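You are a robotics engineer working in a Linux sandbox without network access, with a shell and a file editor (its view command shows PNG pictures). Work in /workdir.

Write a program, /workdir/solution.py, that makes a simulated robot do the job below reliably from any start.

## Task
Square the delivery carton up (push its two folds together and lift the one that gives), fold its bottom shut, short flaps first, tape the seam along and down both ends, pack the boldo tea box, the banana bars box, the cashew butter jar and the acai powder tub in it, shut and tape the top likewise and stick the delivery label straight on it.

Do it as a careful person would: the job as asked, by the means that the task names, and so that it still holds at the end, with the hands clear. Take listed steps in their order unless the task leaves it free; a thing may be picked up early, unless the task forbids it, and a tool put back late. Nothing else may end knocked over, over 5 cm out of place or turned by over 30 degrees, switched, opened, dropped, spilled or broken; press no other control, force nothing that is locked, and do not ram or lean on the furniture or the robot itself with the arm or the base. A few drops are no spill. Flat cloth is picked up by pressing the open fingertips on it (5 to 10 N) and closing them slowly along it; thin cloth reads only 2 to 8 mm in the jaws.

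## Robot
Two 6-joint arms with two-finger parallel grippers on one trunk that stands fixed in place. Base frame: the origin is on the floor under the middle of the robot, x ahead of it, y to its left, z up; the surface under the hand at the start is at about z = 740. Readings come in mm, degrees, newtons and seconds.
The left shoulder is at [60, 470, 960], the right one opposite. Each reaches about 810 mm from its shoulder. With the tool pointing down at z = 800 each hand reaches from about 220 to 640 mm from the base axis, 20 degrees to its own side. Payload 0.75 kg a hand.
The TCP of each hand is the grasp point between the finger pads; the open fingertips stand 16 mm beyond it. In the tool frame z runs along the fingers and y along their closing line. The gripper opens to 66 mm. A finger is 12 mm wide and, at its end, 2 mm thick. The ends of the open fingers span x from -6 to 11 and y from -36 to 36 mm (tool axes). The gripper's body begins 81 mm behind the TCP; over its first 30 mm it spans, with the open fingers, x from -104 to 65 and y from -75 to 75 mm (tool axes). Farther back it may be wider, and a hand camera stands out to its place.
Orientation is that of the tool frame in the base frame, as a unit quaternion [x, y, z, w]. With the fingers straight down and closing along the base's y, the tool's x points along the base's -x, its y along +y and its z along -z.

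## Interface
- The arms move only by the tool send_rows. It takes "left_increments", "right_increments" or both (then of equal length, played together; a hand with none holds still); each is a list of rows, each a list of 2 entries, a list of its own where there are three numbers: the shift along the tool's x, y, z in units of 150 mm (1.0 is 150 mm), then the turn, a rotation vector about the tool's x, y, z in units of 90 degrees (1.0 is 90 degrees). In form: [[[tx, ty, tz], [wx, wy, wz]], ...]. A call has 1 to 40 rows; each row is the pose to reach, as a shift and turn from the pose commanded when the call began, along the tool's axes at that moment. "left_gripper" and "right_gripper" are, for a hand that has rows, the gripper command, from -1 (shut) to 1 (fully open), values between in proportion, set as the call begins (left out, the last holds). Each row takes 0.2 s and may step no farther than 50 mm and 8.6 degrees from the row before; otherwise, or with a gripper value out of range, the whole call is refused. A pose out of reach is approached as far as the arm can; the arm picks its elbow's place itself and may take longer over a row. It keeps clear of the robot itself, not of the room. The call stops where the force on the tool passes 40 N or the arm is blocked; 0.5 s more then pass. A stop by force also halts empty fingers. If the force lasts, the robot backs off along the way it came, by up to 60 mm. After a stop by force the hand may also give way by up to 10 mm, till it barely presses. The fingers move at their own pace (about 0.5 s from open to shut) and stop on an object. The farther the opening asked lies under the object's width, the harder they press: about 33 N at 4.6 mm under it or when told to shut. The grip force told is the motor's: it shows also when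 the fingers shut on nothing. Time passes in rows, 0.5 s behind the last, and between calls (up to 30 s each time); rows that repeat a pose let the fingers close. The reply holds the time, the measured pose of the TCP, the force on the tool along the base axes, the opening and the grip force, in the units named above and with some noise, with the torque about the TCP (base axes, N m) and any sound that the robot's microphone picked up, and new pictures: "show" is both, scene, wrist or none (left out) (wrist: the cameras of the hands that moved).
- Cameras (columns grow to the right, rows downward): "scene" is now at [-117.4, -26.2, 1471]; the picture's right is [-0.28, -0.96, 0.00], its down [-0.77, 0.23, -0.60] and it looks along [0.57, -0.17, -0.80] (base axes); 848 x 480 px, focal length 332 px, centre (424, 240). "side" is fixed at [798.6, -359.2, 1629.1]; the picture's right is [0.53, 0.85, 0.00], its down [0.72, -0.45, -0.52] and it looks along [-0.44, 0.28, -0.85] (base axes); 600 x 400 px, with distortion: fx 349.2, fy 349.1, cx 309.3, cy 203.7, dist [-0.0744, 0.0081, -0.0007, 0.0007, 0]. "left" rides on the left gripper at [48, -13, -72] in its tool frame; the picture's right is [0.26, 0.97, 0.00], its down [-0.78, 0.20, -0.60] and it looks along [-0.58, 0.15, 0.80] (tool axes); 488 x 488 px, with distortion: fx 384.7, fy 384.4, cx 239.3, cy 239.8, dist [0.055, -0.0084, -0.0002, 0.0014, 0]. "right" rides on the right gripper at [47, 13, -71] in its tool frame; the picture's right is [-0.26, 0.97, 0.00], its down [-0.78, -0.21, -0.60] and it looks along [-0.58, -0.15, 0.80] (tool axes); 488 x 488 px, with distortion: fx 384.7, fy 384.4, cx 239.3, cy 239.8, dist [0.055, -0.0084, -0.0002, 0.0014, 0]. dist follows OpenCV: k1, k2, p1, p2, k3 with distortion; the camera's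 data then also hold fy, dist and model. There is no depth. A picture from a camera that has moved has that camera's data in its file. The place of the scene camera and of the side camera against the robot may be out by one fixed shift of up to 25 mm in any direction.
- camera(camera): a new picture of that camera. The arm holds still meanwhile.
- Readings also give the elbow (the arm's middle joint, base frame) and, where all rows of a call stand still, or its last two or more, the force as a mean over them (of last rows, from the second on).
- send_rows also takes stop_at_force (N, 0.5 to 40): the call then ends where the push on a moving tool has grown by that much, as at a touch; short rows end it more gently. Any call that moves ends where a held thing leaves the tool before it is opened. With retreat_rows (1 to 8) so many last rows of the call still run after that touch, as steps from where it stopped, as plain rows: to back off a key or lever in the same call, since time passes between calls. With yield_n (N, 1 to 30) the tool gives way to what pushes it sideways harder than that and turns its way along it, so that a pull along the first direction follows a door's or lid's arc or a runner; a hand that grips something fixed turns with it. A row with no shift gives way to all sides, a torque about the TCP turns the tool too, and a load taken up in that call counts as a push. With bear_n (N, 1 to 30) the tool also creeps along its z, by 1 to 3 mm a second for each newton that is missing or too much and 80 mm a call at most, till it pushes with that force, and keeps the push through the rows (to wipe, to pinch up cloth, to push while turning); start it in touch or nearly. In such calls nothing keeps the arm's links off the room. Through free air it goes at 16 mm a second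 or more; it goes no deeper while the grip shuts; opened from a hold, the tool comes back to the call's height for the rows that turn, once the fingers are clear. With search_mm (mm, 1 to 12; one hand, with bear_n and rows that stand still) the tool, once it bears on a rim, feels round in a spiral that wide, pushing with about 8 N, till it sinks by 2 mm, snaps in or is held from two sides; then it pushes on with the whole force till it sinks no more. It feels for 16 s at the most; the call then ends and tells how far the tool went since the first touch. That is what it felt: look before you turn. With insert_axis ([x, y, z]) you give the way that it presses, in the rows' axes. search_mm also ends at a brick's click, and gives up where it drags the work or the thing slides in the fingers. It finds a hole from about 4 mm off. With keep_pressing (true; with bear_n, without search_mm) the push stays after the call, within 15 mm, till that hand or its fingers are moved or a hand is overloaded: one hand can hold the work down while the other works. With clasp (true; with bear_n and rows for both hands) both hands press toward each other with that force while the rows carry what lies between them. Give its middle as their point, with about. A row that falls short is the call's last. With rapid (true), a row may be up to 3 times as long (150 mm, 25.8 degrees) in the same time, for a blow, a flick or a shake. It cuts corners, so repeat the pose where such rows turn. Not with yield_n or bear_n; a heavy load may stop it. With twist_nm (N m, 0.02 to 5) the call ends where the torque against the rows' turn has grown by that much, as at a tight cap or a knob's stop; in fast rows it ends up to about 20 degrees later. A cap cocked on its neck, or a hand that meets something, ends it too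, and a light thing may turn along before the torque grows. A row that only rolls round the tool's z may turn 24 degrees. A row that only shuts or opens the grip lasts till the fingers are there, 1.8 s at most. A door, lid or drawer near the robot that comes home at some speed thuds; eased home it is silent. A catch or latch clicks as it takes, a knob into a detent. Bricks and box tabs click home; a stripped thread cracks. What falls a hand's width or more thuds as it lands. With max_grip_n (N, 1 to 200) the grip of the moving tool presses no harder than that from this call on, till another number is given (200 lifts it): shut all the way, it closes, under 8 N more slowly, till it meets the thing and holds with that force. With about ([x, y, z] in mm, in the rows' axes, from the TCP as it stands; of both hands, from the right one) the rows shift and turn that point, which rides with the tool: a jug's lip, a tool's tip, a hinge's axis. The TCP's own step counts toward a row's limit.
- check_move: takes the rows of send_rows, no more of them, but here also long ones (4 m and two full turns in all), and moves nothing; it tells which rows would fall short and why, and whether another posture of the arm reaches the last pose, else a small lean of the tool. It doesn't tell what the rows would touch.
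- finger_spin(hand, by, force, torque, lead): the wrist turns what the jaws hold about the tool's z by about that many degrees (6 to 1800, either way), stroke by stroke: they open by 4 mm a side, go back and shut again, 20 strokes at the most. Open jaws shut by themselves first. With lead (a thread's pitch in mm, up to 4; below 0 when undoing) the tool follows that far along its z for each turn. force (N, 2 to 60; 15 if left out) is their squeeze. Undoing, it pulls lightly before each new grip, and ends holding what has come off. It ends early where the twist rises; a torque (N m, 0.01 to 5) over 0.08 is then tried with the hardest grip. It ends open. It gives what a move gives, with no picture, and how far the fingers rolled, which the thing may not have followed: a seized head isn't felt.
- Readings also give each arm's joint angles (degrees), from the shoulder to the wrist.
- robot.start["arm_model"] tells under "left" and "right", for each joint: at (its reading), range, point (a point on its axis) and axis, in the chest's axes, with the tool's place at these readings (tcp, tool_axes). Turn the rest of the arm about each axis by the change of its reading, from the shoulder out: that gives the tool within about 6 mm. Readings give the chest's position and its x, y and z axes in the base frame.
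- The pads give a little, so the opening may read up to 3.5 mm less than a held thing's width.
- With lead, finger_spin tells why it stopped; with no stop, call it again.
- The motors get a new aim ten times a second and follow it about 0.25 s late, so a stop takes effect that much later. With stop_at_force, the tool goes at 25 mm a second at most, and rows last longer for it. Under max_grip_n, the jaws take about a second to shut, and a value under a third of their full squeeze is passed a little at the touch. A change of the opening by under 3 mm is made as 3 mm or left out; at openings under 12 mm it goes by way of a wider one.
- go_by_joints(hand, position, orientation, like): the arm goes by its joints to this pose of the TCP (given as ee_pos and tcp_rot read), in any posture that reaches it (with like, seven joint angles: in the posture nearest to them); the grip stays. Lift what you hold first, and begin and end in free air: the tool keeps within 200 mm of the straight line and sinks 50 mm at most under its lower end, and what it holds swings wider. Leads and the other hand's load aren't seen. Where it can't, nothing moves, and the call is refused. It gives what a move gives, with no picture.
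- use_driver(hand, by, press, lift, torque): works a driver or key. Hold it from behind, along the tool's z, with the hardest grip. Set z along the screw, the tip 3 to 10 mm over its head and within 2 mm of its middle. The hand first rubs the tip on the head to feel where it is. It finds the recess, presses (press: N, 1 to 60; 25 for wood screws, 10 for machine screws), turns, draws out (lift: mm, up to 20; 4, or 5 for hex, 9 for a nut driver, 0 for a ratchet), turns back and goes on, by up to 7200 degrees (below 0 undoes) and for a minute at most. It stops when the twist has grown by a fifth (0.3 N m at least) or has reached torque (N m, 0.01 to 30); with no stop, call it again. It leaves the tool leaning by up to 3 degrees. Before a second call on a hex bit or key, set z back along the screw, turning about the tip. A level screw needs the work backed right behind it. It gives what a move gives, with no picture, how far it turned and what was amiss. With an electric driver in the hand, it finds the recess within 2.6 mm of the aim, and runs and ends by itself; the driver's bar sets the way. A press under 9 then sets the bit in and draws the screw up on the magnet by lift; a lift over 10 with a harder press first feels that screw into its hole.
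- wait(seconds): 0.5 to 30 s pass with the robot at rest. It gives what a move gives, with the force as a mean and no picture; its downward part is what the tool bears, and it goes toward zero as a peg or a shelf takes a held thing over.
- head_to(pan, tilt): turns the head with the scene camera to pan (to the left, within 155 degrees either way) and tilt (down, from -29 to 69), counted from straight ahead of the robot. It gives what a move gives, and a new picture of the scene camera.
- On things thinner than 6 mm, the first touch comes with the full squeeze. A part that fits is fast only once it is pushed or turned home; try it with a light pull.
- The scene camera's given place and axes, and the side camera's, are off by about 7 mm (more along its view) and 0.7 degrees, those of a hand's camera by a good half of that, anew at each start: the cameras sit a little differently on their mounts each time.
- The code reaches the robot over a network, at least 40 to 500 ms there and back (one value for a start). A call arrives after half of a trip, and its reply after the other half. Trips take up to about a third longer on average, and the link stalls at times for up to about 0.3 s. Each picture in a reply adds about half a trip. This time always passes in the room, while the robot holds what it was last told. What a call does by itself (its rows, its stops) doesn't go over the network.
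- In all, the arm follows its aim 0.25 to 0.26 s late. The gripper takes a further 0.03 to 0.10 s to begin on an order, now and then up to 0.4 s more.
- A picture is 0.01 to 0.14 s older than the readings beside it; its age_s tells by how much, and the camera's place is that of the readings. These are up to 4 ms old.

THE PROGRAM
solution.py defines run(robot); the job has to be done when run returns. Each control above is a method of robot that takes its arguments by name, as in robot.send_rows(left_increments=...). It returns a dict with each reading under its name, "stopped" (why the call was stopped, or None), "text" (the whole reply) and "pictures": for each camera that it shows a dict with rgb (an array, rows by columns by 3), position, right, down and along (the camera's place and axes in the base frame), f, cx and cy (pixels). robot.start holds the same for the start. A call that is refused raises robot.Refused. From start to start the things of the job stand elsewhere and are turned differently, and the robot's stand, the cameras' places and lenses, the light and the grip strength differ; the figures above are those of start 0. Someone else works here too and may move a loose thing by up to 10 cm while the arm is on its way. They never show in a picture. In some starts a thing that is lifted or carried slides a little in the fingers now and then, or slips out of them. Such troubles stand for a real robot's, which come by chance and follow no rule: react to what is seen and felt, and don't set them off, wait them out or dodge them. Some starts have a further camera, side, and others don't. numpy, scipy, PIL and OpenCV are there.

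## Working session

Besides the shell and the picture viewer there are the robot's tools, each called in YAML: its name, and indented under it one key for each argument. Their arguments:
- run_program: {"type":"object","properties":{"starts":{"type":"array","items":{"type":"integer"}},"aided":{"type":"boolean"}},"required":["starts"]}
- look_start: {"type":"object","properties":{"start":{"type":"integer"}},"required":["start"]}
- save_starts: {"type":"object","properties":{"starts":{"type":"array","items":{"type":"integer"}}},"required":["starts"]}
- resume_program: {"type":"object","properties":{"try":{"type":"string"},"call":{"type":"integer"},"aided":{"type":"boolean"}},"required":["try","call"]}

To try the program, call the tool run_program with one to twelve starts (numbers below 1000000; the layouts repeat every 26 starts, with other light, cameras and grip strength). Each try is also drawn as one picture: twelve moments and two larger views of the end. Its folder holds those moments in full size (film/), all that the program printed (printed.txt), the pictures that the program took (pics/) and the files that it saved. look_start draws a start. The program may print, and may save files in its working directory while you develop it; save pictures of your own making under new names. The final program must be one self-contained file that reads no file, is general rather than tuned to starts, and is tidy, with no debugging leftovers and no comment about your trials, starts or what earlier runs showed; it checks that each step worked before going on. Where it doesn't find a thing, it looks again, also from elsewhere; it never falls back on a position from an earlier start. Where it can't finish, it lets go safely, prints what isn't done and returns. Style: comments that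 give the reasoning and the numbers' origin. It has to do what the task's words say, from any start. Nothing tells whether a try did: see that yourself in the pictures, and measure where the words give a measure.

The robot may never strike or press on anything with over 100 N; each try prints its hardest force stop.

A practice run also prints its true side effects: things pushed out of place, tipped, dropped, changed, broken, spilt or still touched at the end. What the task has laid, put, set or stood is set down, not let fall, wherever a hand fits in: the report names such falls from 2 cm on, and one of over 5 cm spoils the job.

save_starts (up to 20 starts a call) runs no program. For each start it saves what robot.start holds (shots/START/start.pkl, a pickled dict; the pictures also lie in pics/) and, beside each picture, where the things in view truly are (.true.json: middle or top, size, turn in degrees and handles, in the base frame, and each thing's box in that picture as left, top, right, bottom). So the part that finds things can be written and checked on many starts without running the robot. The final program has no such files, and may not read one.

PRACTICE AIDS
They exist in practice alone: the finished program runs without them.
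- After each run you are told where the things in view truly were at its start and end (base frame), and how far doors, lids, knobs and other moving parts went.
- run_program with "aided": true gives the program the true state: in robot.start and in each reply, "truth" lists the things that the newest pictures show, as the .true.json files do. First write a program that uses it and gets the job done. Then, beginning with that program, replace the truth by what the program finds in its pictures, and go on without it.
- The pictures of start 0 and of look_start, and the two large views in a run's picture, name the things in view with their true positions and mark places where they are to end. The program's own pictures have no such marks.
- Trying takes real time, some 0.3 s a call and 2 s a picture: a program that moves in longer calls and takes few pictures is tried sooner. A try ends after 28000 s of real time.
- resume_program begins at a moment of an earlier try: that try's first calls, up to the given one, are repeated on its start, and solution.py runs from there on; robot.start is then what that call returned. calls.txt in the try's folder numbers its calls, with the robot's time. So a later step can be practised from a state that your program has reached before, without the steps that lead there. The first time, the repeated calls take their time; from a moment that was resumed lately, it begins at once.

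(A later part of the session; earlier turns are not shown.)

```bash
cd /workdir && sed -n 288,386p src/60_job.py
```

```text
        self.travel(*ways)
        self.confirm(self.carton)
        self.settle(*HANDS)
        self.do("meet", *ways)
        pairs = list(zip(*(way.poses("turn") for way in ways)))
        for k, (left, right) in enumerate(pairs):
            push = 14 * unit(right[0] - left[0])
            self.move(dict(left=[left], right=[right]), 25 if 1 < k < len(pairs) - 1 else 7, push=dict(left=push, right=-push))
        self.do("away", *ways)

    def steer(self, y, yaw, within=18):
        """Slide the standing carton to a station, unless it is within so many mm of it and a third as many degrees."""
        carton, goal = self.carton, self.station(y, yaw)
        # The full carton would bend an upright flap that is held far from its crease; folded flaps leave room for less.
        side, depth, opening = (LEFT, 20, 20) if self.sprung[RIGHT] else (RIGHT, 40 if self.loose_goods else 64, 36)
        for _ in range(3):
            off = goal - carton.state[:4]
            if norm(off[:2]) < within and abs(off[3]) < within / 3:
                return
            states = np.linspace(carton.state, np.r_[goal, carton.state[4:]], 5)
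            path = [(state[:3], rot_z(state[3])) for state in states]
            swept = np.vstack([filling(carton.at(state)) for state in states])
            pinches = steer_ways(path, side, carton.state[4 + LEFT] * (side == LEFT), depth)
            way = self.sprung[side] < 90 and possible(self.plan, "right", pinches, None, opening, (carton,))
            if way:
                self.make_room(swept, self.swept(way))
                self.travel(way)
                self.confirm(carton)
                self.pinch(way)
                self.do("slide", way)
                self.grip(right=opening)
                self.do("away", way)
            else:
                path = [(0, shifted(pose, -Z * HIGH / 2)) for pose in path]
                self.clasp([self.plan(hand, clasp_ways(path, hand), None, WIDE, (carton, *HANDS)) for hand in HANDS], swept)
            carton.state = states[-1]
            self.park(*HANDS)
            self.follow(carton, 60)

    # -- shutting an end
    def see_flaps(self, *expected):
        self.carton.state[4:8] = expected
        self.follow(self.carton, 20)

    def fold_short_flaps(self):
        """Fold both short flaps, and the left long one far enough to keep them down; gives the right hand's way that holds them."""
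        carton = self.carton
        near = self.plan("left", fold_near_ways(), carton, 36, (NEAR, "right"))
        far = self.plan("right", fold_far_ways(), carton, 44, (FAR, NEAR, "left"), least=-3)
        self.make_room(self.swept(near), self.swept(far))
        self.reach(near, far)
        self.do("near", near, far)
        self.settle(*HANDS)
        self.do("tip lean flat", near, far)
        self.sprung = 54, 0, 52, 0
        self.do("away", far)
        self.see_flaps(54, 0, 94, 0)
        hold = self.choose("right", hold_shorts_ways(), carton, WIDE, (FAR, NEAR), least=-3)
        self.move(dict(right=hold.poses("over")), 25, dict(right=WIDE))
        self.settle("right")
        self.do("press hold", hold)
        self.do("away", near)
        self.see_flaps(90, 0, 90, 0)
        pinch = self.choose("left", break_left_ways(), carton, 30, (carton,))
        self.travel(pinch)
        self.pinch(pinch)
        self.do("turn back", pinch)
        self.sprung = 85, 35, 85, 0
        self.grip(left=30)
        self.do("away", pinch)
        self.see_flaps(90, 35, 90, 0)
        return hold

    def shut(self):
        """Fold the upper end's flaps in, the short ones first. The long ones spring half open again, but keep those down."""
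        carton = self.carton
        self.steer(*FOLDING, 30 if self.sprung[LEFT] else 18)
        hold = None if self.sprung[LEFT] else self.fold_short_flaps()
        if not self.sprung[RIGHT]:
            left = self.choose("left", fold_left_ways(), carton, WIDE, (carton,))
            self.travel(left)
            self.do("down near", left)
            self.sprung = 88, 52, 88, 0
            if hold:
                self.do("away", hold)
            self.see_flaps(90, 90, 90, 0)
            right = self.choose("right", fold_right_ways(), carton, 36, (carton,))
            self.travel(right)
            self.do("near", right)
            self.settle("right")
            self.do("tip lean flat", left, right)
            self.sprung = 88, 52, 88, 52
            self.call("wait", seconds=4)
            self.do("away", left, right)
        self.park(*HANDS)
        self.see_flaps(*self.sprung)
        views = self.look("scene")
        for side in SIDES:
            self.scan(carton, views, 4 + side, (self.sprung[side], 0))
```

```bash
cd /workdir && cat src/45_ways.py
```

```text
# ---------------------------------------------------------- the hands' ways
# Each function gives the ways in which a hand might do one piece of work, the
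# best liked first. The fingers grip only with their pads and their very ends;
# their backs slide. So whatever is pushed is pushed against the other hand or
# down on the table.
def pulled(state, goal, spot):
    """The flat carton's states as a spot on it is pulled to its place at a goal.

    It trails behind that spot roughly as if its weight rested on a ring of radius 90.
    """
    def point(state):
        return state[:3] + rot_z(state[3]) @ spot
    states, step = [state], (point(goal) - point(state)) / 4
    for _ in range(4):
        lever = rot_z(states[-1][3]) @ (spot - X * SHORT / 2)
        yaw = states[-1][3] + atan2(np.cross(lever, step)[2], lever @ lever + 90 ** 2)
        states.append(np.r_[point(states[-1]) + step - rot_z(yaw) @ spot, yaw, state[4]])
    return states


def pull_ways(states, spot):
    """Upright fingertips, pressed on the flat carton, hold better than the table does."""
    clear = (30 + SHORT * sin(states[0][4])) * Z
    for yaw in (0, 90, -90, 180):
        on = [compose((state[:3], rot_z(state[3])), tip_at(spot + 8 * Z, leaning(Y, 0, yaw))) for state in states]
        yield dict(over=leg(shifted(on[0], clear)), press=leg(on[0], pace=4, push=-15 * Z),
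                   slide=leg(*on[1:], push=-15 * Z), away=leg(shifted(on[-1], clear), pace=20))


def flat_left_ways(force):
    """Shut fingertips just above the table, against the flat carton's near fold at the height of its crease."""
    for yaw, flip in options((0, 10, -10, 20, 30), (0, 180)):
        def at(x, z):
            return tip_at(vec(x, 0, z), leaning(rot_z(yaw) @ X, 44, flip))
        yield dict(over=leg(at(-125, 40)), touch=leg(at(-125, 12), at(-125, -1), push=-6 * Z),
                   level=leg(at(-125, 1), pace=5), meet=leg(at(-112, 1), pace=4),
                   squeeze=leg(push=force * X), start=leg(push=force * X), sink=leg(push=force * X),
                   rise=leg(push=14 * X, pace=18), stand=leg(push=6 * X, pace=18),
                   away=leg(at(-140, 40), at(-200, 130), pace=35))


def flat_right_ways(force, opened):
    """The lower of the fingertips, open by 50, against the far fold at the height of its crease.

    Pushed on that line the carton's middle bulges, and the tip lifts the fold along its arc. Then
    both tips on the upper wall take it past square, to 134 degrees; it springs back to about 90.
    Opened: the angle that the walls have already.
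    """
    for lean, tilt, flip in options((42, 38, 48), (0, 6, 10), (0, 180)):
        def at(corner, lean, out=0, up=0):
            R, corner = leaning(-X, lean), max(corner, opened)
            fold = vec(LONG / 2 + 1 + SHORT * cos(corner) + out, 0, 2.3 + SHORT * sin(corner) + up)
            return tip_at(fold + 26 * R[:, 1], R @ rot_z(flip))

        def on(corner, up=0):
            R = leaning(-X, tilt * (corner - 90) / 44, flip)
            return tip_at(vec(LONG / 2 - 29 + SHORT * cos(corner), 0, 5 + SHORT * sin(corner) + up + 26 * abs(R[2, 1])), R)
        yield dict(over=leg(at(FLAT, lean, 15, 35)),
                   touch=leg(at(FLAT, lean, 15, 5), at(FLAT, lean, 15, -9), push=-6 * Z),
                   level=leg(at(FLAT, lean, 16), at(FLAT, lean, 6), pace=5), meet=leg(at(FLAT, lean), pace=4, push=-4 * X),
                   squeeze=leg(at(FLAT, lean), at(FLAT, lean), push=-force * X),
                   start=leg(at(6, lean), at(16, lean), at(24, lean), pace=6, push=-force * X),
                   sink=leg(at(FLAT, lean), push=-force * X),
                   rise=leg(at(34, lean - 2), at(45, 36), pace=18, push=(-13, 0, -4)),
                   stand=leg(at(60, 30), at(80, 20), pace=18, push=(-5, 0, -3)),
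                   hold=leg(at(88, 15), at(92, 0, 0, 1), pace=8, push=-14 * Z),
                   past=leg(on(92), on(102), pace=10, push=-12 * Z), far=leg(*map(on, (115, 128, 134)), push=-6 * Z),
                   back=leg(*map(on, (120, 105, 90)), pace=12, push=-4 * Z),
                   ease=leg(on(90, 10), pace=2), away=leg(on(90, 35), pace=20))


def tip_up_path(state, goal):
    """Poses of the lying carton's middle on the way to standing bottom up at a goal (place, yaw)."""
    p, R = compose((state[:3], rot_z(state[3])), lying_middle(state[4]))
    end, yaw = goal[:3] - Z * HIGH / 2, wrap(goal[3] - state[3] + 90, 180) - 90
    # The lift lets the flaps' corners, 150 mm from the middle, swing past the table.
    steps = ((0, 0, p[2] - end[2]), (0, 0, -16), (30, 0, 39), (60, 0.2, 49), (90, 0.5, 39), (90, 1, 29), (89, 1, 0))
    return [(np.r_[(p + (end - p) * tip / 90)[:2], end[2] + up], rot_z(yaw * share) @ R @ rot_x(-tip))
            for tip, share, up in steps]


def tip_up_ways(path, corner):
    """A pinch on the upper bottom flap, 42 mm deep, carries the empty carton."""
    pinch = rot_z(corner) @ X * SHORT / 2 + vec(0, BOARD / 2, HIGH / 2 + 34)
    for yaw, flip in options((20, 10, 30, 0, 40, -10), (0, 180)):
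        def at(out=0, dip=6):
            return tip_at(pinch + out * Z, tool(rot_y(yaw) @ rot_x(-dip) @ -Z, Y) @ rot_z(flip))
        carried = [compose(pose, at()) for pose in path]
        yield dict(over=leg(compose(path[0], at(60, 20))), pinch=leg(compose(path[0], at(15, 20)), carried[0], pace=20),
                   lift=leg(*carried[1:3], pace=25), carry=leg(*carried[3:-1], pace=25), down=leg(carried[-1], pace=8),
                   away=leg(shifted(carried[-1], 60 * Z), pace=30))


def on_flap(side, place, angle, radius, off=0):
    """A point on a flap's outer face, or so far off it; place: where along its crease."""
    out = rot_z(90 * side) @ X
    crease = out * SHORT / 2 + place * X if side in (LEFT, RIGHT) else out * LONG / 2 + place * Y - BOARD * Z
    return crease + radius * (Z * cos(angle) - out * sin(angle)) + (BOARD + off) * (out * cos(angle) + Z * sin(angle))


def steer_ways(path, side, angle, depth):
    """A pinch, so deep, on a long flap that stands at some angle slides the carton along a path of poses."""
    for lean, along, roll in options((0, 15, 28, -15, 40), (0, -25, -55), (90, -90)):
        def at(pose, out=0, up=0):
            tip = on_flap(side, along, angle, FLAP - depth + out, -BOARD / 2) + up * Z
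            return compose(pose, tip_at(tip, rot_x(angle) @ leaning(X, lean, roll)))
        yield dict(over=leg(at(path[0], depth + 20, angle / 4)), pinch=leg(at(path[0], depth + 5), at(path[0]), pace=20),
                   slide=leg(*(at(pose, 0, 3) for pose in path[1:]), pace=12),
                   away=leg(at(path[-1], depth), at(path[-1], depth + 20, angle / 4), pace=30))


def fold_legs(at, side, last):
    """A pad's edge folds a flap; at(angle, radius) gives the poses.

    It creeps toward the crease, so that its friction presses the carton on the table instead of shoving it.
    """
    inward, stiff = -rot_z(90 * side) @ X, 1.5 if side in (LEFT, RIGHT) else 1
    return dict(near=leg(at(0, 66, 8), pace=15),
                tip=leg(at(0, 66), at(15, 62), at(30, 57), pace=8, push=stiff * (6 * inward - 4 * Z)),
                lean=leg(at(48, 53), at(65, 51), push=stiff * (3.5 * inward - 7 * Z)),
                flat=leg(at(80, 50), at(last, 50), push=stiff * (2 * inward - 8 * Z)))


PUSH_LINE = 18.0  # both short flaps are pushed on this line left of the seam, so that the carton does not turn


def fold_near_ways():
    """Open by 36, the lower finger folds the near flap; the upper one passes over its edge."""
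    for yaw, lean, flip in options((4, 10, 18), (48, 54, 42), (0, 180)):
        R = leaning(rot_z(-yaw) @ X, lean)

        def at(*where):
            return tip_at(on_flap(NEAR, PUSH_LINE, *where) + 18 * R[:, 1], R @ rot_z(flip))
        yield dict(over=leg(at(0, 66, 25)), **fold_legs(at, NEAR, 96),
                   away=leg(*(shifted(at(96, 50), by) for by in ((-10, 0, 20), (-75, 0, 50))), pace=25))


def fold_far_ways():
    """Open by 44 and astride the far flap, the outer finger draws it in."""
    for tilt, lean in options((14, 20, 8), (5, 10, 16)):
        def at(angle, *where):
            R = rot_x(tilt + 16 * cos(angle)) @ leaning(X, lean)
            return tip_at(on_flap(FAR, PUSH_LINE, angle, *where) - 22 * R[:, 1], R)
        yield dict(over=leg(at(0, 100, 18)), **fold_legs(at, FAR, 104), away=leg(at(75, 52), at(50, 52, 45), pace=20))


def hold_shorts_ways():
    """Wide open, one hand keeps both short flaps down, though they end 68 mm apart.

    It leans: the lower finger presses the far flap down, slips off its edge into the gap and
    holds it with its back, while the upper fingertip comes to stand on the near flap.
    """
    for across, tilt in options((-40, -35, -44), (0, -3, 4)):
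        def at(along, up, lean=20):
            R = rot_x(tilt) @ leaning(-X, lean)
            return tip_at(vec(along, across, up) + WIDE / 2 * R[:, 1], R @ rot_z(180))
        yield dict(over=leg(at(60, 62, 8)), press=leg(at(62, 34, 12), at(52, 12, 17), at(42, -2), push=-4 * Z),
                   hold=leg(at(31, -3), at(10, -27), pace=8, push=-12 * Z),
                   away=leg(at(20, 5), at(35, 70, 10), pace=25))


def break_left_ways():
    """A fresh crease takes 0.4 N m, and a push that hard would shove the carton; a pinch on the flap's end just turns it."""
    for slant, flip in options((68, 62, 74), (0, 180)):
        def at(angle, back=0):
            R = rot_x(angle) @ leaning(X, slant, 90 + flip)
            return tip_at(on_flap(LEFT, -82, angle, 56, -BOARD / 2) - back * R[:, 2], R)
        yield dict(over=leg(at(0, 50)), pinch=leg(at(0), pace=15), turn=leg(*map(at, (15, 30, 45, 60, 74)), push=-8 * Z),
                   back=leg(at(55), at(36)), away=leg(at(36, 50), pace=20))


def fold_left_ways():
    """Wide open, the upper finger folds the left flap; the lower one ends beside the wall and backs it."""
    for slant, along, flip in options((42, 48, 35), (-45, -60), (0, 180)):
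        R = rot_x(-25) @ leaning(X, slant, 90)

        def at(*where):
            return tip_at(on_flap(LEFT, along, *where) - np.sign(R[2, 1]) * WIDE / 2 * R[:, 1], R @ rot_z(flip))
        yield dict(over=leg(at(30, 62, 25)), down=leg(at(30, 62, 3), at(45, 61, 3), at(60, 59, 3), push=(0, -3, -7)),
                   near=leg(at(75, 56, 3), at(90, 54, 3), push=(0, -1, -24)),
                   tip=leg(push=(0, -8, -24)), lean=leg(push=(0, -4, -24)), flat=leg(push=-20 * Z),
                   away=leg(at(70, 54, 5), at(45, 54, 30), pace=20))


def fold_right_ways():
    """Open by 36, the lower finger folds the right flap."""
    for lean, yaw, flip in options((42, 48, 35), (0, -10, 10), (0, 180)):
        R = leaning(rot_z(yaw) @ Y, lean)

        def at(*where):
            return tip_at(on_flap(RIGHT, -25, *where) + 18 * R[:, 1], R @ rot_z(flip))
        yield dict(over=leg(at(0, 66, 28)), **fold_legs(at, RIGHT, 90), away=leg(at(70, 50, 3), at(40, 50, 35), pace=20))


def on_top(along, across, up, yaw, lean):
    return tip_at(vec(along, across, BOARD / 2 + 4 + up), leaning(rot_z(-yaw) @ X, lean, 90))


def hold_shut_ways():
    """Wide open, a fingertip on each long flap: pressed so hard, the table's friction bears the gun's push too."""
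    for yaw, lean, along in options((15, 25, 5, 33), (52, 58, 45), (-25, -40)):
        yield dict(over=leg(on_top(along, 0, 75, yaw, lean)), near=leg(on_top(along, 0, 58, yaw, lean)),
                   press=leg(on_top(along, 0, 0, yaw, lean), push=-32 * Z),
                   away=leg(on_top(along, 0, 45, yaw, lean), pace=25))


def hold_down_ways():
    """Wide open, near the top's middle and out of the gun's way; an edge would buckle."""
    for across, along, yaw, lean in options((15, 28), (-10, 5, -25), (50, 40, 60, 70), (45, 52, 58, 64)):
        yield dict(over=leg(on_top(along, across, 30, yaw, lean)),
                   press=leg(on_top(along, across, 0, yaw, lean), push=-28 * Z),
                   away=leg(on_top(along, across, 30, yaw, lean), pace=20))


GUN_GRASP = np.zeros(3), np.diag([1.0, -1, -1])  # this way round the wrist's roll is in mid-range while taping
ASKEW = 0, 5, -5, 10, -10                        # where the roll's range ends; the handle turns straight in the jaws


def gun_lifts(home):
    """The hand's poses from the grip on the lying gun till it is up; home: the way toward the shoulder.

    Lifted level, the gun would swing down between the pads. So it is slid nearer if it lies far
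    out, and tilted on its nose before it leaves the table.
    """
    for slide, down, yaw, last in options((0, 40, 80, 120, 160), (-90, -60, -30, 0), ASKEW, (72, 62, 54)):
        toward = rot_z(down) @ X
        nose = ROLLER + ROLLER_R * toward - GUN_HALF * Z

        def at(tilt, up=0, by=slide):
            R = turn(np.cross(Z, toward) * tilt)
            return compose((by * home + up * Z, rot_z(yaw)), compose((nose - R @ nose, R), GUN_GRASP))
        yield [at(0, 0, 0), at(0, 1), at(18), at(36), at(54), at(min(64, last), 4), at(last, 60)]


GUN_TAIL = vec(-75, 0, -4)  # held here, the gun pivots between the fingertips and hangs nose down
GUN_HANGING = TIP * Z - rot_y(-90) @ GUN_TAIL, rot_y(-90)


def hoist_ways(over, home):
    """Up till the gun's nose is clear of the table; over: how it lies; home: the way toward the shoulder."""
    for cant, yaw, slide, lean in options((0, 12, 22), ASKEW, (0, 100, 200), (0, 25, -25, 50, -50)):
        R = rot_z(over + yaw) @ rot_y(180)
        grasp = tip_at(GUN_TAIL, rot_x(-cant * np.sign(home[1])) @ R @ rot_y(lean))
        yield dict(over=leg(shifted(grasp, 70 * Z)), down=leg(grasp, pace=20),
                   up=leg(tip_at(GUN_TAIL + slide * home + 280 * Z, R), pace=14))


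def lower_ways(state):
    """The hanging gun lands on its nose, is laid over on an arc about that, and slid on into a state.

    The fingers lean at first, so that their friction keeps the nose ahead.
    """
    nose = ROLLER + ROLLER_R * X - GUN_HALF * Z
    for short, yaw in options((0, 60, 120, 180, 240, 300), (0, -20, 20)):
        def at(tilt, up=0, back=short):
            tail = nose + rot_y(tilt) @ (GUN_TAIL - nose) + vec(-back, 0, up)
            return compose((state[:3], rot_z(state[3] + yaw)), tip_at(tail, rot_y(180 - 0.4 * tilt)))
        yield dict(over=leg(at(90, 30)), down=leg(*map(at, range(90, -1, -10)), at(0, 0, 0), pace=12),
                   up=leg(at(0, 70, 0), pace=25))


def tape_legs(grip, height, squeeze, firmer=0, pried=0):
    """Up the far wall, along the seam toward the robot and down the near wall, 45 mm on each.

    grip: the gun's pose in the hand; height: of the seam; squeeze: the jaws' N; firmer: N more on the
    walls; pried: degrees by which the handle has turned in the jaws. The tape sticks from about 4 N on.
    The roller passes the two edges in the air, or it would catch; the tape bridges 35 mm. The arm's
    first joint trails by some 4 mm at either end, so the line is aimed that much across the seam.
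    """
    def pressing(along_n, up_n, *places, pace=6):
        force, poses = vec(along_n, 0, up_n), []
        for along, up, handle in places:
            axes = rot_y(handle) @ rot_x(90)
            torque = (np.cross(axes @ ROLLER, force) + np.cross(axes @ GUN_MIDDLE, 9.81 * GUN_KG * Z))[1] / 1000
            # The wrist gives 7.5 degrees a N m. Past what the squeeze holds, the handle pries the jaws and gives 26 more.
            prying = max(pried * (abs(along_n) > 4), min(10, 26 * (abs(torque) - 0.0195 * squeeze)))
            twist = 7.5 * torque + np.sign(torque) * min(prying, 14)
            poses.append(compose((vec(along, -along / 32, BOARD + up) - axes @ ROLLER, rot_y(twist) @ axes), inverse(grip)))
        return leg(*poses, pace=pace, push=force / 0.6)

    def low(along, up):
        """A flat handle gives the wall little lever, but the hand's rail has to stay above the robot's stand."""
        return along, up, max(10, 15 + 0.35 * (837 - height - min(up, -12)))

    def cut(handle, up=-48):
        blade = (rot_y(handle) @ rot_x(90) @ (BLADE - ROLLER))[0]
        return pressing(min(5, 190 / handle), 0, (-END - max(ROLLER_R, blade), up, handle), pace=12)
    r, wall, far, near = ROLLER_R, END + ROLLER_R, -5.3 - firmer, 5.5 + firmer
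    return dict(
        over=pressing(0, 0, (wall + 15, 30, 94)), behind=pressing(0, 0, (wall + 12, -46, 94), pace=25),
        stick=pressing(far, 0, (wall, -48, 94), (wall, -36, 94), pace=4), climb=pressing(far, 1, (wall, -10, 94)),
        ease=pressing(-1, 0, (wall, -10, 94)), mount=pressing(0, 1, (wall - 3, 19, 94), (96, 21, 95)),
        begin=pressing(-1, -8, (96, r, 95), (50, r, 97)), run=pressing(-1, -8, (-65, r, 90), pace=12),
        edge=pressing(-1, -7, (-97, r, 88)),
        dip=pressing(0, -2, *np.linspace((-97, r, 88), low(-97, r), 8), pace=25),
        dismount=pressing(0, 0, low(-END, 18), low(-wall - 3, 16), low(-wall - 9, 4), low(-wall - 6, -4)),
        touch=pressing(3, 0, low(-wall, -11), pace=4), lean=pressing(near, 0, low(-wall, -14), pace=4),
        upper=pressing(near, -1, low(-wall, -30), pace=4), lower=pressing(near, -1, low(-wall, -45), pace=4),
        cut0=cut(36), cut1=cut(48), cut2=cut(58), cut3=cut(66), cut4=cut(66, -62),
        away=pressing(0, 0, (-END - 50, -50, 62), (-END - 50, 60, 62), pace=20))


def turn_over_path(carton, goal, sense):
    """Poses of the middle while the carton turns half round the base's y, to end at a goal (place, yaw)."""
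    start, end = carton.state[:3] - Z * HIGH / 2, goal[:3] - Z * HIGH / 2
    top = end[2] + 160  # the flaps' corners lie 190 mm from the middle
    steps = [(0, start[2]), (0, start[2] + 25), *((t, top) for t in np.linspace(0.1, 1, 7)), (1, end[2] + 25), (1, end[2])]
    return [(t, (np.r_[(start + (end - start) * t)[:2], z],
                 rot_y(180 * t * sense) @ rot_z(carton.state[3] * (1 - t) - goal[3] * t))) for t, z in steps]


def clasp_ways(path, hand):
    """Each hand, wide open, takes an upright edge between its fingertips; the two edges lie diagonally opposite."""
    slants = 0, -12, 12, -24, 24
    lasts, dips = (slants, (15,)) if path[-1][0] else ((0,), (20, 35, 48))
    for first, last, dip, flip in options(slants, lasts, dips, (0, 180)):
        def at(t, pose, off=0):
            line = rot_z(45 + first + (last - first) * t) @ X
            R = turn(line * (dip - 35 * t)) @ tool(np.cross(line, Z), line) @ rot_z(flip)
            notch = tip_at(vec(-END, SIDE, -12) + line * (1, -1, 0) * WIDE / 2 - off * R[:, 2], R)
            return compose((pose[0], pose[1] @ rot_z(0 if hand == "left" else 180)), notch)
        yield dict(over=leg(at(*path[0], 45)), meet=leg(at(*path[0])), turn=leg(*(at(*step) for step in path)),
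                   away=leg(at(*path[-1]), at(*path[-1], 45)))


def bearing(hand, p):
    """The yaw of the way from a hand's shoulder to a place; leaning that way, the hand reaches farthest."""
    return atan2(*(p[:2] - SHOULDER[hand][:2])[::-1])


def pick_ways(good, hand, lean, depth, ahead=0, rolls=(-90, 90), skews=(0,), cant=0):
    """The fingers close across a good's width, their tips so deep under its top.

    They close level and square to it, or so many degrees askew and canted toward the shoulder.
    """
    away = wrap(bearing(hand, good.state) - good.state[3])
    ends = (0, 180) if abs(away) < 90 else (180, 0)
    yaws = away + vec(0, 20, -20, 40, -40, 60, -60, 85, -85) if good.round else np.add.outer(skews, ends).ravel()
    for roll, yaw in itertools.product(rolls, yaws):
        toward = rot_z(yaw) @ X
        grasp = tip_at(toward * ahead + Z * (good.size[2] - depth),
                       turn(toward * cant * np.sign(sin(away - yaw))) @ leaning(toward, lean, roll))
        yield dict(over=leg(shifted(grasp, (depth + 35) * Z)), down=leg(grasp, pace=20),
                   up=leg(shifted(grasp, 45 * Z), pace=20))


def shift_picks(good, hand):
    """Sets of ways to pick a good up that is only to be moved.

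    Askew or canted, a hand reaches a box that lies far out and crosswise; the box turns straight in the jaws.
    """
    for cant, skews, lean in itertools.product((0, 12, 20), ((0,), (10, -10), (20, -20)), (45, 30, 58, 15)):
        if (cant, *skews) == (0, 0) or not good.round:
            yield pick_ways(good, hand, lean, good.depth, skews=skews, cant=cant)


def put_legs(pose, lift):
    return dict(over=leg(shifted(pose, 35 * Z)), down=leg(shifted(pose, 12 * Z), pose, pace=8),
                up=leg(shifted(pose, lift * Z), pace=25))


# How a good is gripped and where it goes, along and across the seam. The boxes
# stand across the two ends and the pots between them. The hand's rail is nearly
# as long as the carton, so it stays over the middle: a box goes in tilted, lands
# on its inner edge and rocks flat. Pitch and lean keep the camera off the long flaps.
Berth = namedtuple("Berth", "depth ahead lean pitch tilt along across")


def berth_pose(good, berth):
    """The good's pose in the carton's frame as it is let go, just on the short flaps that are its floor."""
    floor = vec(berth.along, berth.across, BOARD - HIGH)
    if good.round:
        return floor - 2 * Z, rot_z(90 * np.sign(berth.across))
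    outward = np.sign(berth.along)
    tilted = rot_x(berth.pitch) @ rot_y(-berth.tilt * outward)
    corner = vec(outward * good.size[1], good.size[0], 0) / 2
    return floor - corner * Y + tilted @ corner, tilted @ rot_z(90)


def berth_legs(good, berth):
    """A box comes down 14 mm short of its berth, so that the rail's end passes inside the short flap's edge."""
    end = compose(berth_pose(good, berth), tip_at(vec(berth.ahead, 0, good.size[2] - berth.depth), leaning(X, berth.lean, -90)))
    short = shifted(end, 0 if good.round else -14 * np.sign(berth.along) * X)
    return dict(over=leg(shifted(short, 198 * Z)), near=leg(shifted(short, 80 * Z), pace=25),
                down=leg(shifted(short, 5 * Z), shifted(end, 3 * Z), end, pace=10),
                up=leg(shifted(end, 50 * Z), pace=15), away=leg(shifted(short, 180 * Z), pace=35))


LABEL_PINCH = 14.0           # how far the fingers take the label's end
LABEL_PLACE = vec(0, 35, 0)  # as the leaflet has it: in the middle of one flap, its edge on the seam


def label_pick_ways():
    """Nearly level fingers take the end that overhangs the feeder, and lift the label off."""
    for dip, yaw, flip in options((18, 24), (0, -12, 12, -24, -36, -48, -58, -68), (0, 180)):
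        pinch = tip_at(X * (LABEL_PINCH - LABEL[0] / 2), rot_y(dip) @ leaning(rot_z(yaw) @ X, 90, flip))
        yield dict(over=leg(shifted(pinch, -35 * X)), down=leg(pinch, pace=12), up=leg(shifted(pinch, 100 * Z)))


def label_lay_ways(R):
    """The label hangs 50 mm; its far end touches first, and the fingers (axes R) come down on an arc about that."""
    free = LABEL[0] - LABEL_PINCH

    def at(z, steeper=0, back=0):
        x = LABEL[0] / 2 - np.sqrt(free ** 2 - min(z, 51) ** 2) - back
        return tip_at(LABEL_PLACE + vec(x, 0, BOARD + z), rot_y(steeper) @ R)
    yield dict(over=leg(at(75)), lay=leg(at(52), at(40), at(28, 2), at(15, 5), at(3, 8), pace=6),
               peel=leg(at(4, 8, 12), at(10, 8, 35), pace=4), away=leg(at(50, 8, 70), pace=25))


def label_press_ways():
    """Fingertips, open by 46, hold the label's far end down and then dab along it; rubbing would drag the carton."""
    for lean, roll in options((-25, -18, 0, 25), (90, -90)):
        def at(along, up=0):
            return tip_at(LABEL_PLACE + vec(along, 0, BOARD + 2 + up), leaning(X, lean, roll))
        dabs = np.linspace(48, -46, 6)
        legs = dict(over=leg(at(dabs[0], 35)), press=leg(at(dabs[0]), push=-20 * Z))
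        for k, (last, along) in enumerate(zip(dabs, dabs[1:])):
            legs.update({f"hop{k}": leg(at(last, 12), at(along, 12)), f"dab{k}": leg(at(along), pace=6, push=-16 * Z)})
        yield dict(legs, away=leg(at(dabs[-1], 40), pace=20))
```

```bash
cd /workdir && cat src/25_room.py
```

```text
# ------------------------------------------------------------- keeping clear
def hand_spheres():
    """Spheres that fill the hand as the scene camera shows it: x, y, z, radius, and the finger's side."""
    spheres = []
    for side, z in itertools.product((-1, 1), np.arange(14, -78, -9)):
        wide, thick = min(5 + 0.31 * (TIP - z), 27), min(2 + 0.41 * (TIP - z), 27)
        r = min(thick / 2, 7)
        spheres += [(x * (wide - r), side * (thick - r), z, r, side) for x in (-1, 0, 1)]
    spheres += [(x, y, -88, 13, 0) for x in (-15, 15) for y in np.linspace(-66, 66, 9)]  # the rail
    spheres += [(-15, 0, -122, 34, 0), (-55, 0, -125, 18, 0), (-90, 0, -118, 28, 0)]     # motor and bracket
    spheres += [(52, y, -84, 15, 0) for y in (-12, 12)] + [(0, 0, -160, 35, 0)]          # camera and wrist
    return np.array(spheres)


HAND_SPHERES = hand_spheres()
# The robot's own stand, as pictures and check_move bound it: a slab and the arms' feet.
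STAND = [block((0, 0, 806), (360, 1220, 72), tag="stand"), *(drum((*at[:2], 875), 85, 70) for at in SHOULDER.values())]
ROOMY = 20.0  # a gap that covers the errors of sight and of the soft joints in fast moves
HEAVY = 0.3   # kg; of the things carried only the tape gun weighs more


def arm_spheres(hand, q, opening):
    (p, R), _, points = chain(hand, q)
    links = np.vstack([np.linspace(points[3], points[2], 9), np.linspace(points[2], points[1], 6)[1:-1]])
    return np.vstack([np.c_[p + (HAND_SPHERES[:, :3] + HAND_SPHERES[:, 4:] * Y * opening / 2) @ R.T, HAND_SPHERES[:, 3]],
                      np.c_[links, np.full(len(links), 38.0)]])


def gap_of_spheres(a, b):
    return (cdist(a[:, :3], b[:, :3]) - a[:, 3:] - b[:, 3]).min()


def rows_between(hand, a, b):
    """Joint angles, a row each, along the straight line in joint space from a to b."""
    poses = [forward(hand, a + (b - a) * t) for t in np.linspace(0, 1, 7)]
    rows = max(np.abs(b - a).max() / ROW_JOINT, *(
        6 * max(norm(v[0] - u[0]) / ROW_MM, norm(turn_of(u[1].T @ v[1])) / ROW_DEG) for u, v in zip(poses, poses[1:])))
    return list(np.linspace(a, b, int(rows) + 2)[1:])


def options(*lists):
    """Every choice of one from each list, those from the lists' heads first."""
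    picks = sorted(itertools.product(*(range(len(one)) for one in lists)), key=sum)
    return [[one[k] for one, k in zip(lists, pick)] for pick in picks]


Leg = namedtuple("Leg", "poses pace push")
Stand = namedtuple("Stand", "hand start opening", defaults=(None,))  # a posture to travel to


def leg(*poses, pace=10, push=(0, 0, 0)):
    """Poses to pass at so many mm a row, with a push of so many N; friction takes 4 tenths of that."""
    return Leg(poses, pace, vec(*push))


class Way:
    """A hand's legs by name. Given in a thing's frame, they follow it when it is seen elsewhere."""

    def __init__(self, hand, legs, thing=None, opening=None, bend=1):
        self.hand, self.legs, self.thing, self.opening, self.bend = hand, legs, thing, opening, bend
        self.offset = np.zeros(3)  # what a touch has shown the thing to be off by

    @property
    def frame(self):
        return shifted(self.thing.pose if self.thing else (np.zeros(3), np.eye(3)), self.offset)

    def poses(self, *names):
        frame = self.frame
        return [compose(frame, pose) for name in names or self.legs for pose in self.legs[name].poses]

    @property
    def start(self):
        q = posture(self.hand, self.poses()[0], self.bend)
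        if q is None:
            raise Trouble(f"the work has moved out of the {self.hand} hand's reach")
        return q


class Thing:
    """Something on the table. Its state: its place, its yaw, and the angles that its shape takes.

    yaws: the range that its yaw is sought in; loose: by how much each of the angles may be off;
    guesses: quite other sets of angles that it may have taken since it was last seen.
    """

    def __init__(self, name, shape, yaws=(-180, 180), loose=(), guesses=()):
        self.name, self.shape, self.yaws, self.loose, self.guesses, self.state = name, shape, yaws, loose, guesses, None

    def at(self, state):
        return placed(self.shape(*state[4:]), (state[:3], rot_z(state[3])))

    @property
    def parts(self):
        return self.at(self.state)

    @property
    def pose(self):
        return self.state[:3].copy(), rot_z(self.state[3])

    def allows(self, state, planning):
        """What some planning would give with the thing in another state; None if it would fail."""
        before, self.state = self.state, state
        plan, self.state = possible(planning), before
        return plan


class Room(Rig):
    """The robot among the things that it knows of."""

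    def __init__(self, robot):
        super().__init__(robot)
        self.top = TABLE  # the table's height as the calibrated cameras and arms have it
        self.things = []
        self.held = {}    # by hand, the thing that it carries and that thing's pose in the tool frame
        self.dice = np.random.default_rng(0)

    def obstacles(self, skip=()):
        """All parts round the arms but the things, and the parts with the tags, that are to be skipped."""
        parts = [block((700, 0, self.top - 50), (1800, 3000, 100), tag="table"), *STAND]
        parts += [part for thing in self.things if thing not in skip for part in thing.parts]
        return [part for part in parts if part.tag not in skip]

    def load(self, hand):
        thing, grip = self.held[hand]
        return placed(thing.shape(), grip)

    def body(self, hand, opening=None):
        """A function that gives the spheres of an arm and its load in a posture."""
        opening = self.opening(hand) if opening is None else opening
        load = filling(self.load(hand)) if hand in self.held else np.zeros((0, 4))

        def spheres(q):
            p, R = forward(hand, q)
            return np.vstack([arm_spheres(hand, q, opening), np.c_[p + load[:, :3] @ R.T, load[:, 3]]])
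        return spheres

    def gauge(self, hand, opening=None, skip=()):
        """A function that tells a posture's gap to the things and the other arm."""
        parts, body = self.obstacles(skip), self.body(hand, opening)
        others = [self.body(other)(self.arms[other].q) for other in HANDS if other not in (hand, *skip)]

        def gap(q):
            spheres = body(q)
            return min([gap_between(spheres, parts)] + [gap_of_spheres(spheres, other) for other in others])
        return gap

    def ease(self, hand, q):
        """By how many degrees a posture is on the safe side for what the hand carries.

        With the elbow straighter than this, friction reads as a force that stops the arm. With the
        tool steeper than this, the pads' friction no longer bears the gun's nose.
        """
        if self.arms[hand].load < HEAVY:
            return q[2] - 48
        return min(q[2] - 62, (acos(abs(forward(hand, q)[1][2, 2])) - 62) / 4)

    def track(self, way):
        return np.array(self.tracks({way.hand: way.poses()}, 25, {way.hand: way.start})[way.hand])

    def swept(self, way):
        return np.vstack(list(map(self.body(way.hand, way.opening), self.track(way))))

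    def judge(self, way, gap):
        """The least gap along a way, and how awkward its postures are."""
        try:
            track = self.track(way)
        except Trouble:
            return -np.inf, 0
        straight = max(0, 30 - np.abs(track[:, 4]).min()) + max(0, 55 - track[:, 2].min())
        twisted = max(0, np.abs(track[:, [3, 5]]).max() - 155)
        far = np.abs(track[0] - self.arms[way.hand].q).max()
        return min(map(gap, track)), 0.3 * (straight + twisted) + 0.02 * far

    def choose(self, hand, ways, thing=None, opening=None, skip=(), least=3.0, enough=12.0):
        """Of several sets of legs that would do, the Way with most room; the earlier, the better liked."""
        best, best_score, gauge, good = None, -np.inf, self.gauge(hand, opening, skip), 0
        for rank, legs in enumerate(ways):
            if best_score > enough - 0.3 * rank or good >= 8:
                break
            for bend in (1, -1):
                way = Way(hand, legs, thing, opening, bend)
                if all(posture(hand, pose, bend) is not None for pose in way.poses()):
                    gap, awkward = self.judge(way, gauge)
                    score = min(gap, enough) - awkward - 0.3 * rank
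                    good += gap >= least
                    if gap >= least and score > best_score:
                        best, best_score = way, score
        if best is None:
            raise Trouble(f"the {hand} hand has no room or reach for its next move")
        return best

    def route(self, hand, goal, opening, slack=0):
        """Rows to a posture: the shortest chain of free joint moves by way of poses above and behind both ends."""
        ends = [self.arms[hand].q, goal]
        gap = self.gauge(hand, max(opening, self.opening(hand)))
        tight = [(forward(hand, q)[0], gap(q)) for q in ends]
        ease = min(-slack, *(self.ease(hand, q) - 0.5 for q in ends))

        def free(q):
            # An end may lie close to things; the gap has to grow from there.
            p = forward(hand, q)[0]
            return self.ease(hand, q) >= ease and gap(q) >= min(ROOMY, *(g - 2 + 0.12 * norm(p - at) for at, g in tight))

        def passable(a, b):
            steps = 2 + int(np.abs(b - a) @ vec(11, 11, 8, 3, 4, 2) / 25)  # mm a degree, each joint
            return all(map(free, self.dice.permutation(np.linspace(a, b, steps))))

        nodes = list(ends)
        for q, back, up in itertools.product(ends, (0, 50, 130), (0, 50, 130, 250)):
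            p, R = forward(hand, q)
            nodes.append(posture(hand, (p - back * R[:, 2] + up * Z, R), q[4]) if back or up else None)
        drawn = ends[0] + np.outer(self.dice.random(600), goal - ends[0])
        drawn += self.dice.normal(vec(0, -15, 0, 0, 0, 0), vec(20, 20, 20, 40, 25, 25), drawn.shape)
        drawn = np.clip(drawn, LOWEST + 10, HIGHEST - 10)
        nodes += itertools.islice((q for q in drawn if self.ease(hand, q) >= ease), 120)
        if ends[0][4] * goal[4] < 0:
            straight = itertools.islice((q for q in drawn[::-1] * (1, 1, 1, 1, 0, 1) if self.ease(hand, q) >= ease), 60)
            nodes += [np.r_[q[:4], bend, q[5]] for q in straight for bend in (-BENT - 2, BENT + 2)]
        nodes = np.array(ends + [q for q in nodes[2:] if q is not None and abs(q[4]) >= BENT and free(q)])
        scaled = nodes * vec(2, 2, 1.7, 1, 1, 1)
        cost, passed = cdist(scaled, scaled) + 5, set()
        # The wrist goes over to its other side only by a short step of that joint alone.
        rest = np.delete(nodes, 4, 1)
        cost[(np.outer(nodes[:, 4], nodes[:, 4]) < 0) & (cdist(rest, rest) > 0)] = np.inf
        cost[(np.outer(nodes[:, 4], nodes[:, 4]) < -(BENT + 3) ** 2)] = np.inf
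        for _ in range(800):
            length, before = dijkstra(cost, indices=1, return_predecessors=True)
            if np.isinf(length[0]):
                break
            path = [0]
            while path[-1] != 1:
                path.append(before[path[-1]])
            for a, b in zip(path, path[1:]):
                if (a, b) not in passed and not passable(nodes[a], nodes[b]):
                    cost[a, b] = cost[b, a] = np.inf
                    break
                passed.add((a, b))
            else:
                rows = [q for a, b in zip(path, path[1:]) for q in rows_between(hand, nodes[a], nodes[b])]
                return [q for q in rows if abs(q[4]) >= BENT]
        if slack < 4:
            return self.route(hand, goal, opening, slack + 1.4)
        raise Trouble(f"the {hand} arm finds no free way")

    def travel(self, *ways):
        """Take the hands through free air to where their ways begin, together where they keep apart."""
        tracks = {way.hand: self.route(way.hand, way.start, way.opening or 0) for way in ways}
        grip = {way.hand: way.opening for way in ways if way.opening is not None}
        rows = max(3, *map(len, tracks.values()))
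        tracks = {hand: track + track[-1:] * (rows - len(track)) for hand, track in tracks.items()}
        over = [hand for hand, track in tracks.items() if track[-1][4] * self.arms[hand].q[4] < 0]
        if len(ways) == 2:
            bodies = [map(self.body(hand, WIDE), track) for hand, track in tracks.items()]
            if over or min(map(gap_of_spheres, *bodies)) < ROOMY:
                for way in ways:
                    self.travel(way)
                return
        for hand in over:
            row = next(k for k, q in enumerate(tracks[hand]) if q[4] * self.arms[hand].q[4] < 0)
            self.play({hand: tracks[hand][:row] or [self.arms[hand].q]}, grip)
            tracks[hand] = tracks[hand][row:]
            self.swing(hand, tracks[hand][0])
        self.play(tracks, grip)

    def do(self, names, *ways):
        """Go along the named legs, one after the other, the hands in step."""
        for name in names.split():
            poses = {way.hand: way.poses(name) or [self.arms[way.hand].aim] for way in ways}
            count = max(map(len, poses.values()))
            self.move({hand: some + some[-1:] * (count - len(some)) for hand, some in poses.items()},
                      min(way.legs[name].pace for way in ways),
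                      push={way.hand: way.frame[1] @ way.legs[name].push for way in ways})

    def park(self, *hands):
        """Raise arms over their own shoulders' line, where they hide nothing and are in no one's way."""
        stands = [Stand(hand, np.r_[0, -25, 95, self.arms[hand].q[3:]]) for hand in hands]
        stands = [stand for stand in stands if np.abs(stand.start - self.arms[stand.hand].q).max() > 5]
        if stands:
            self.travel(*stands)
```

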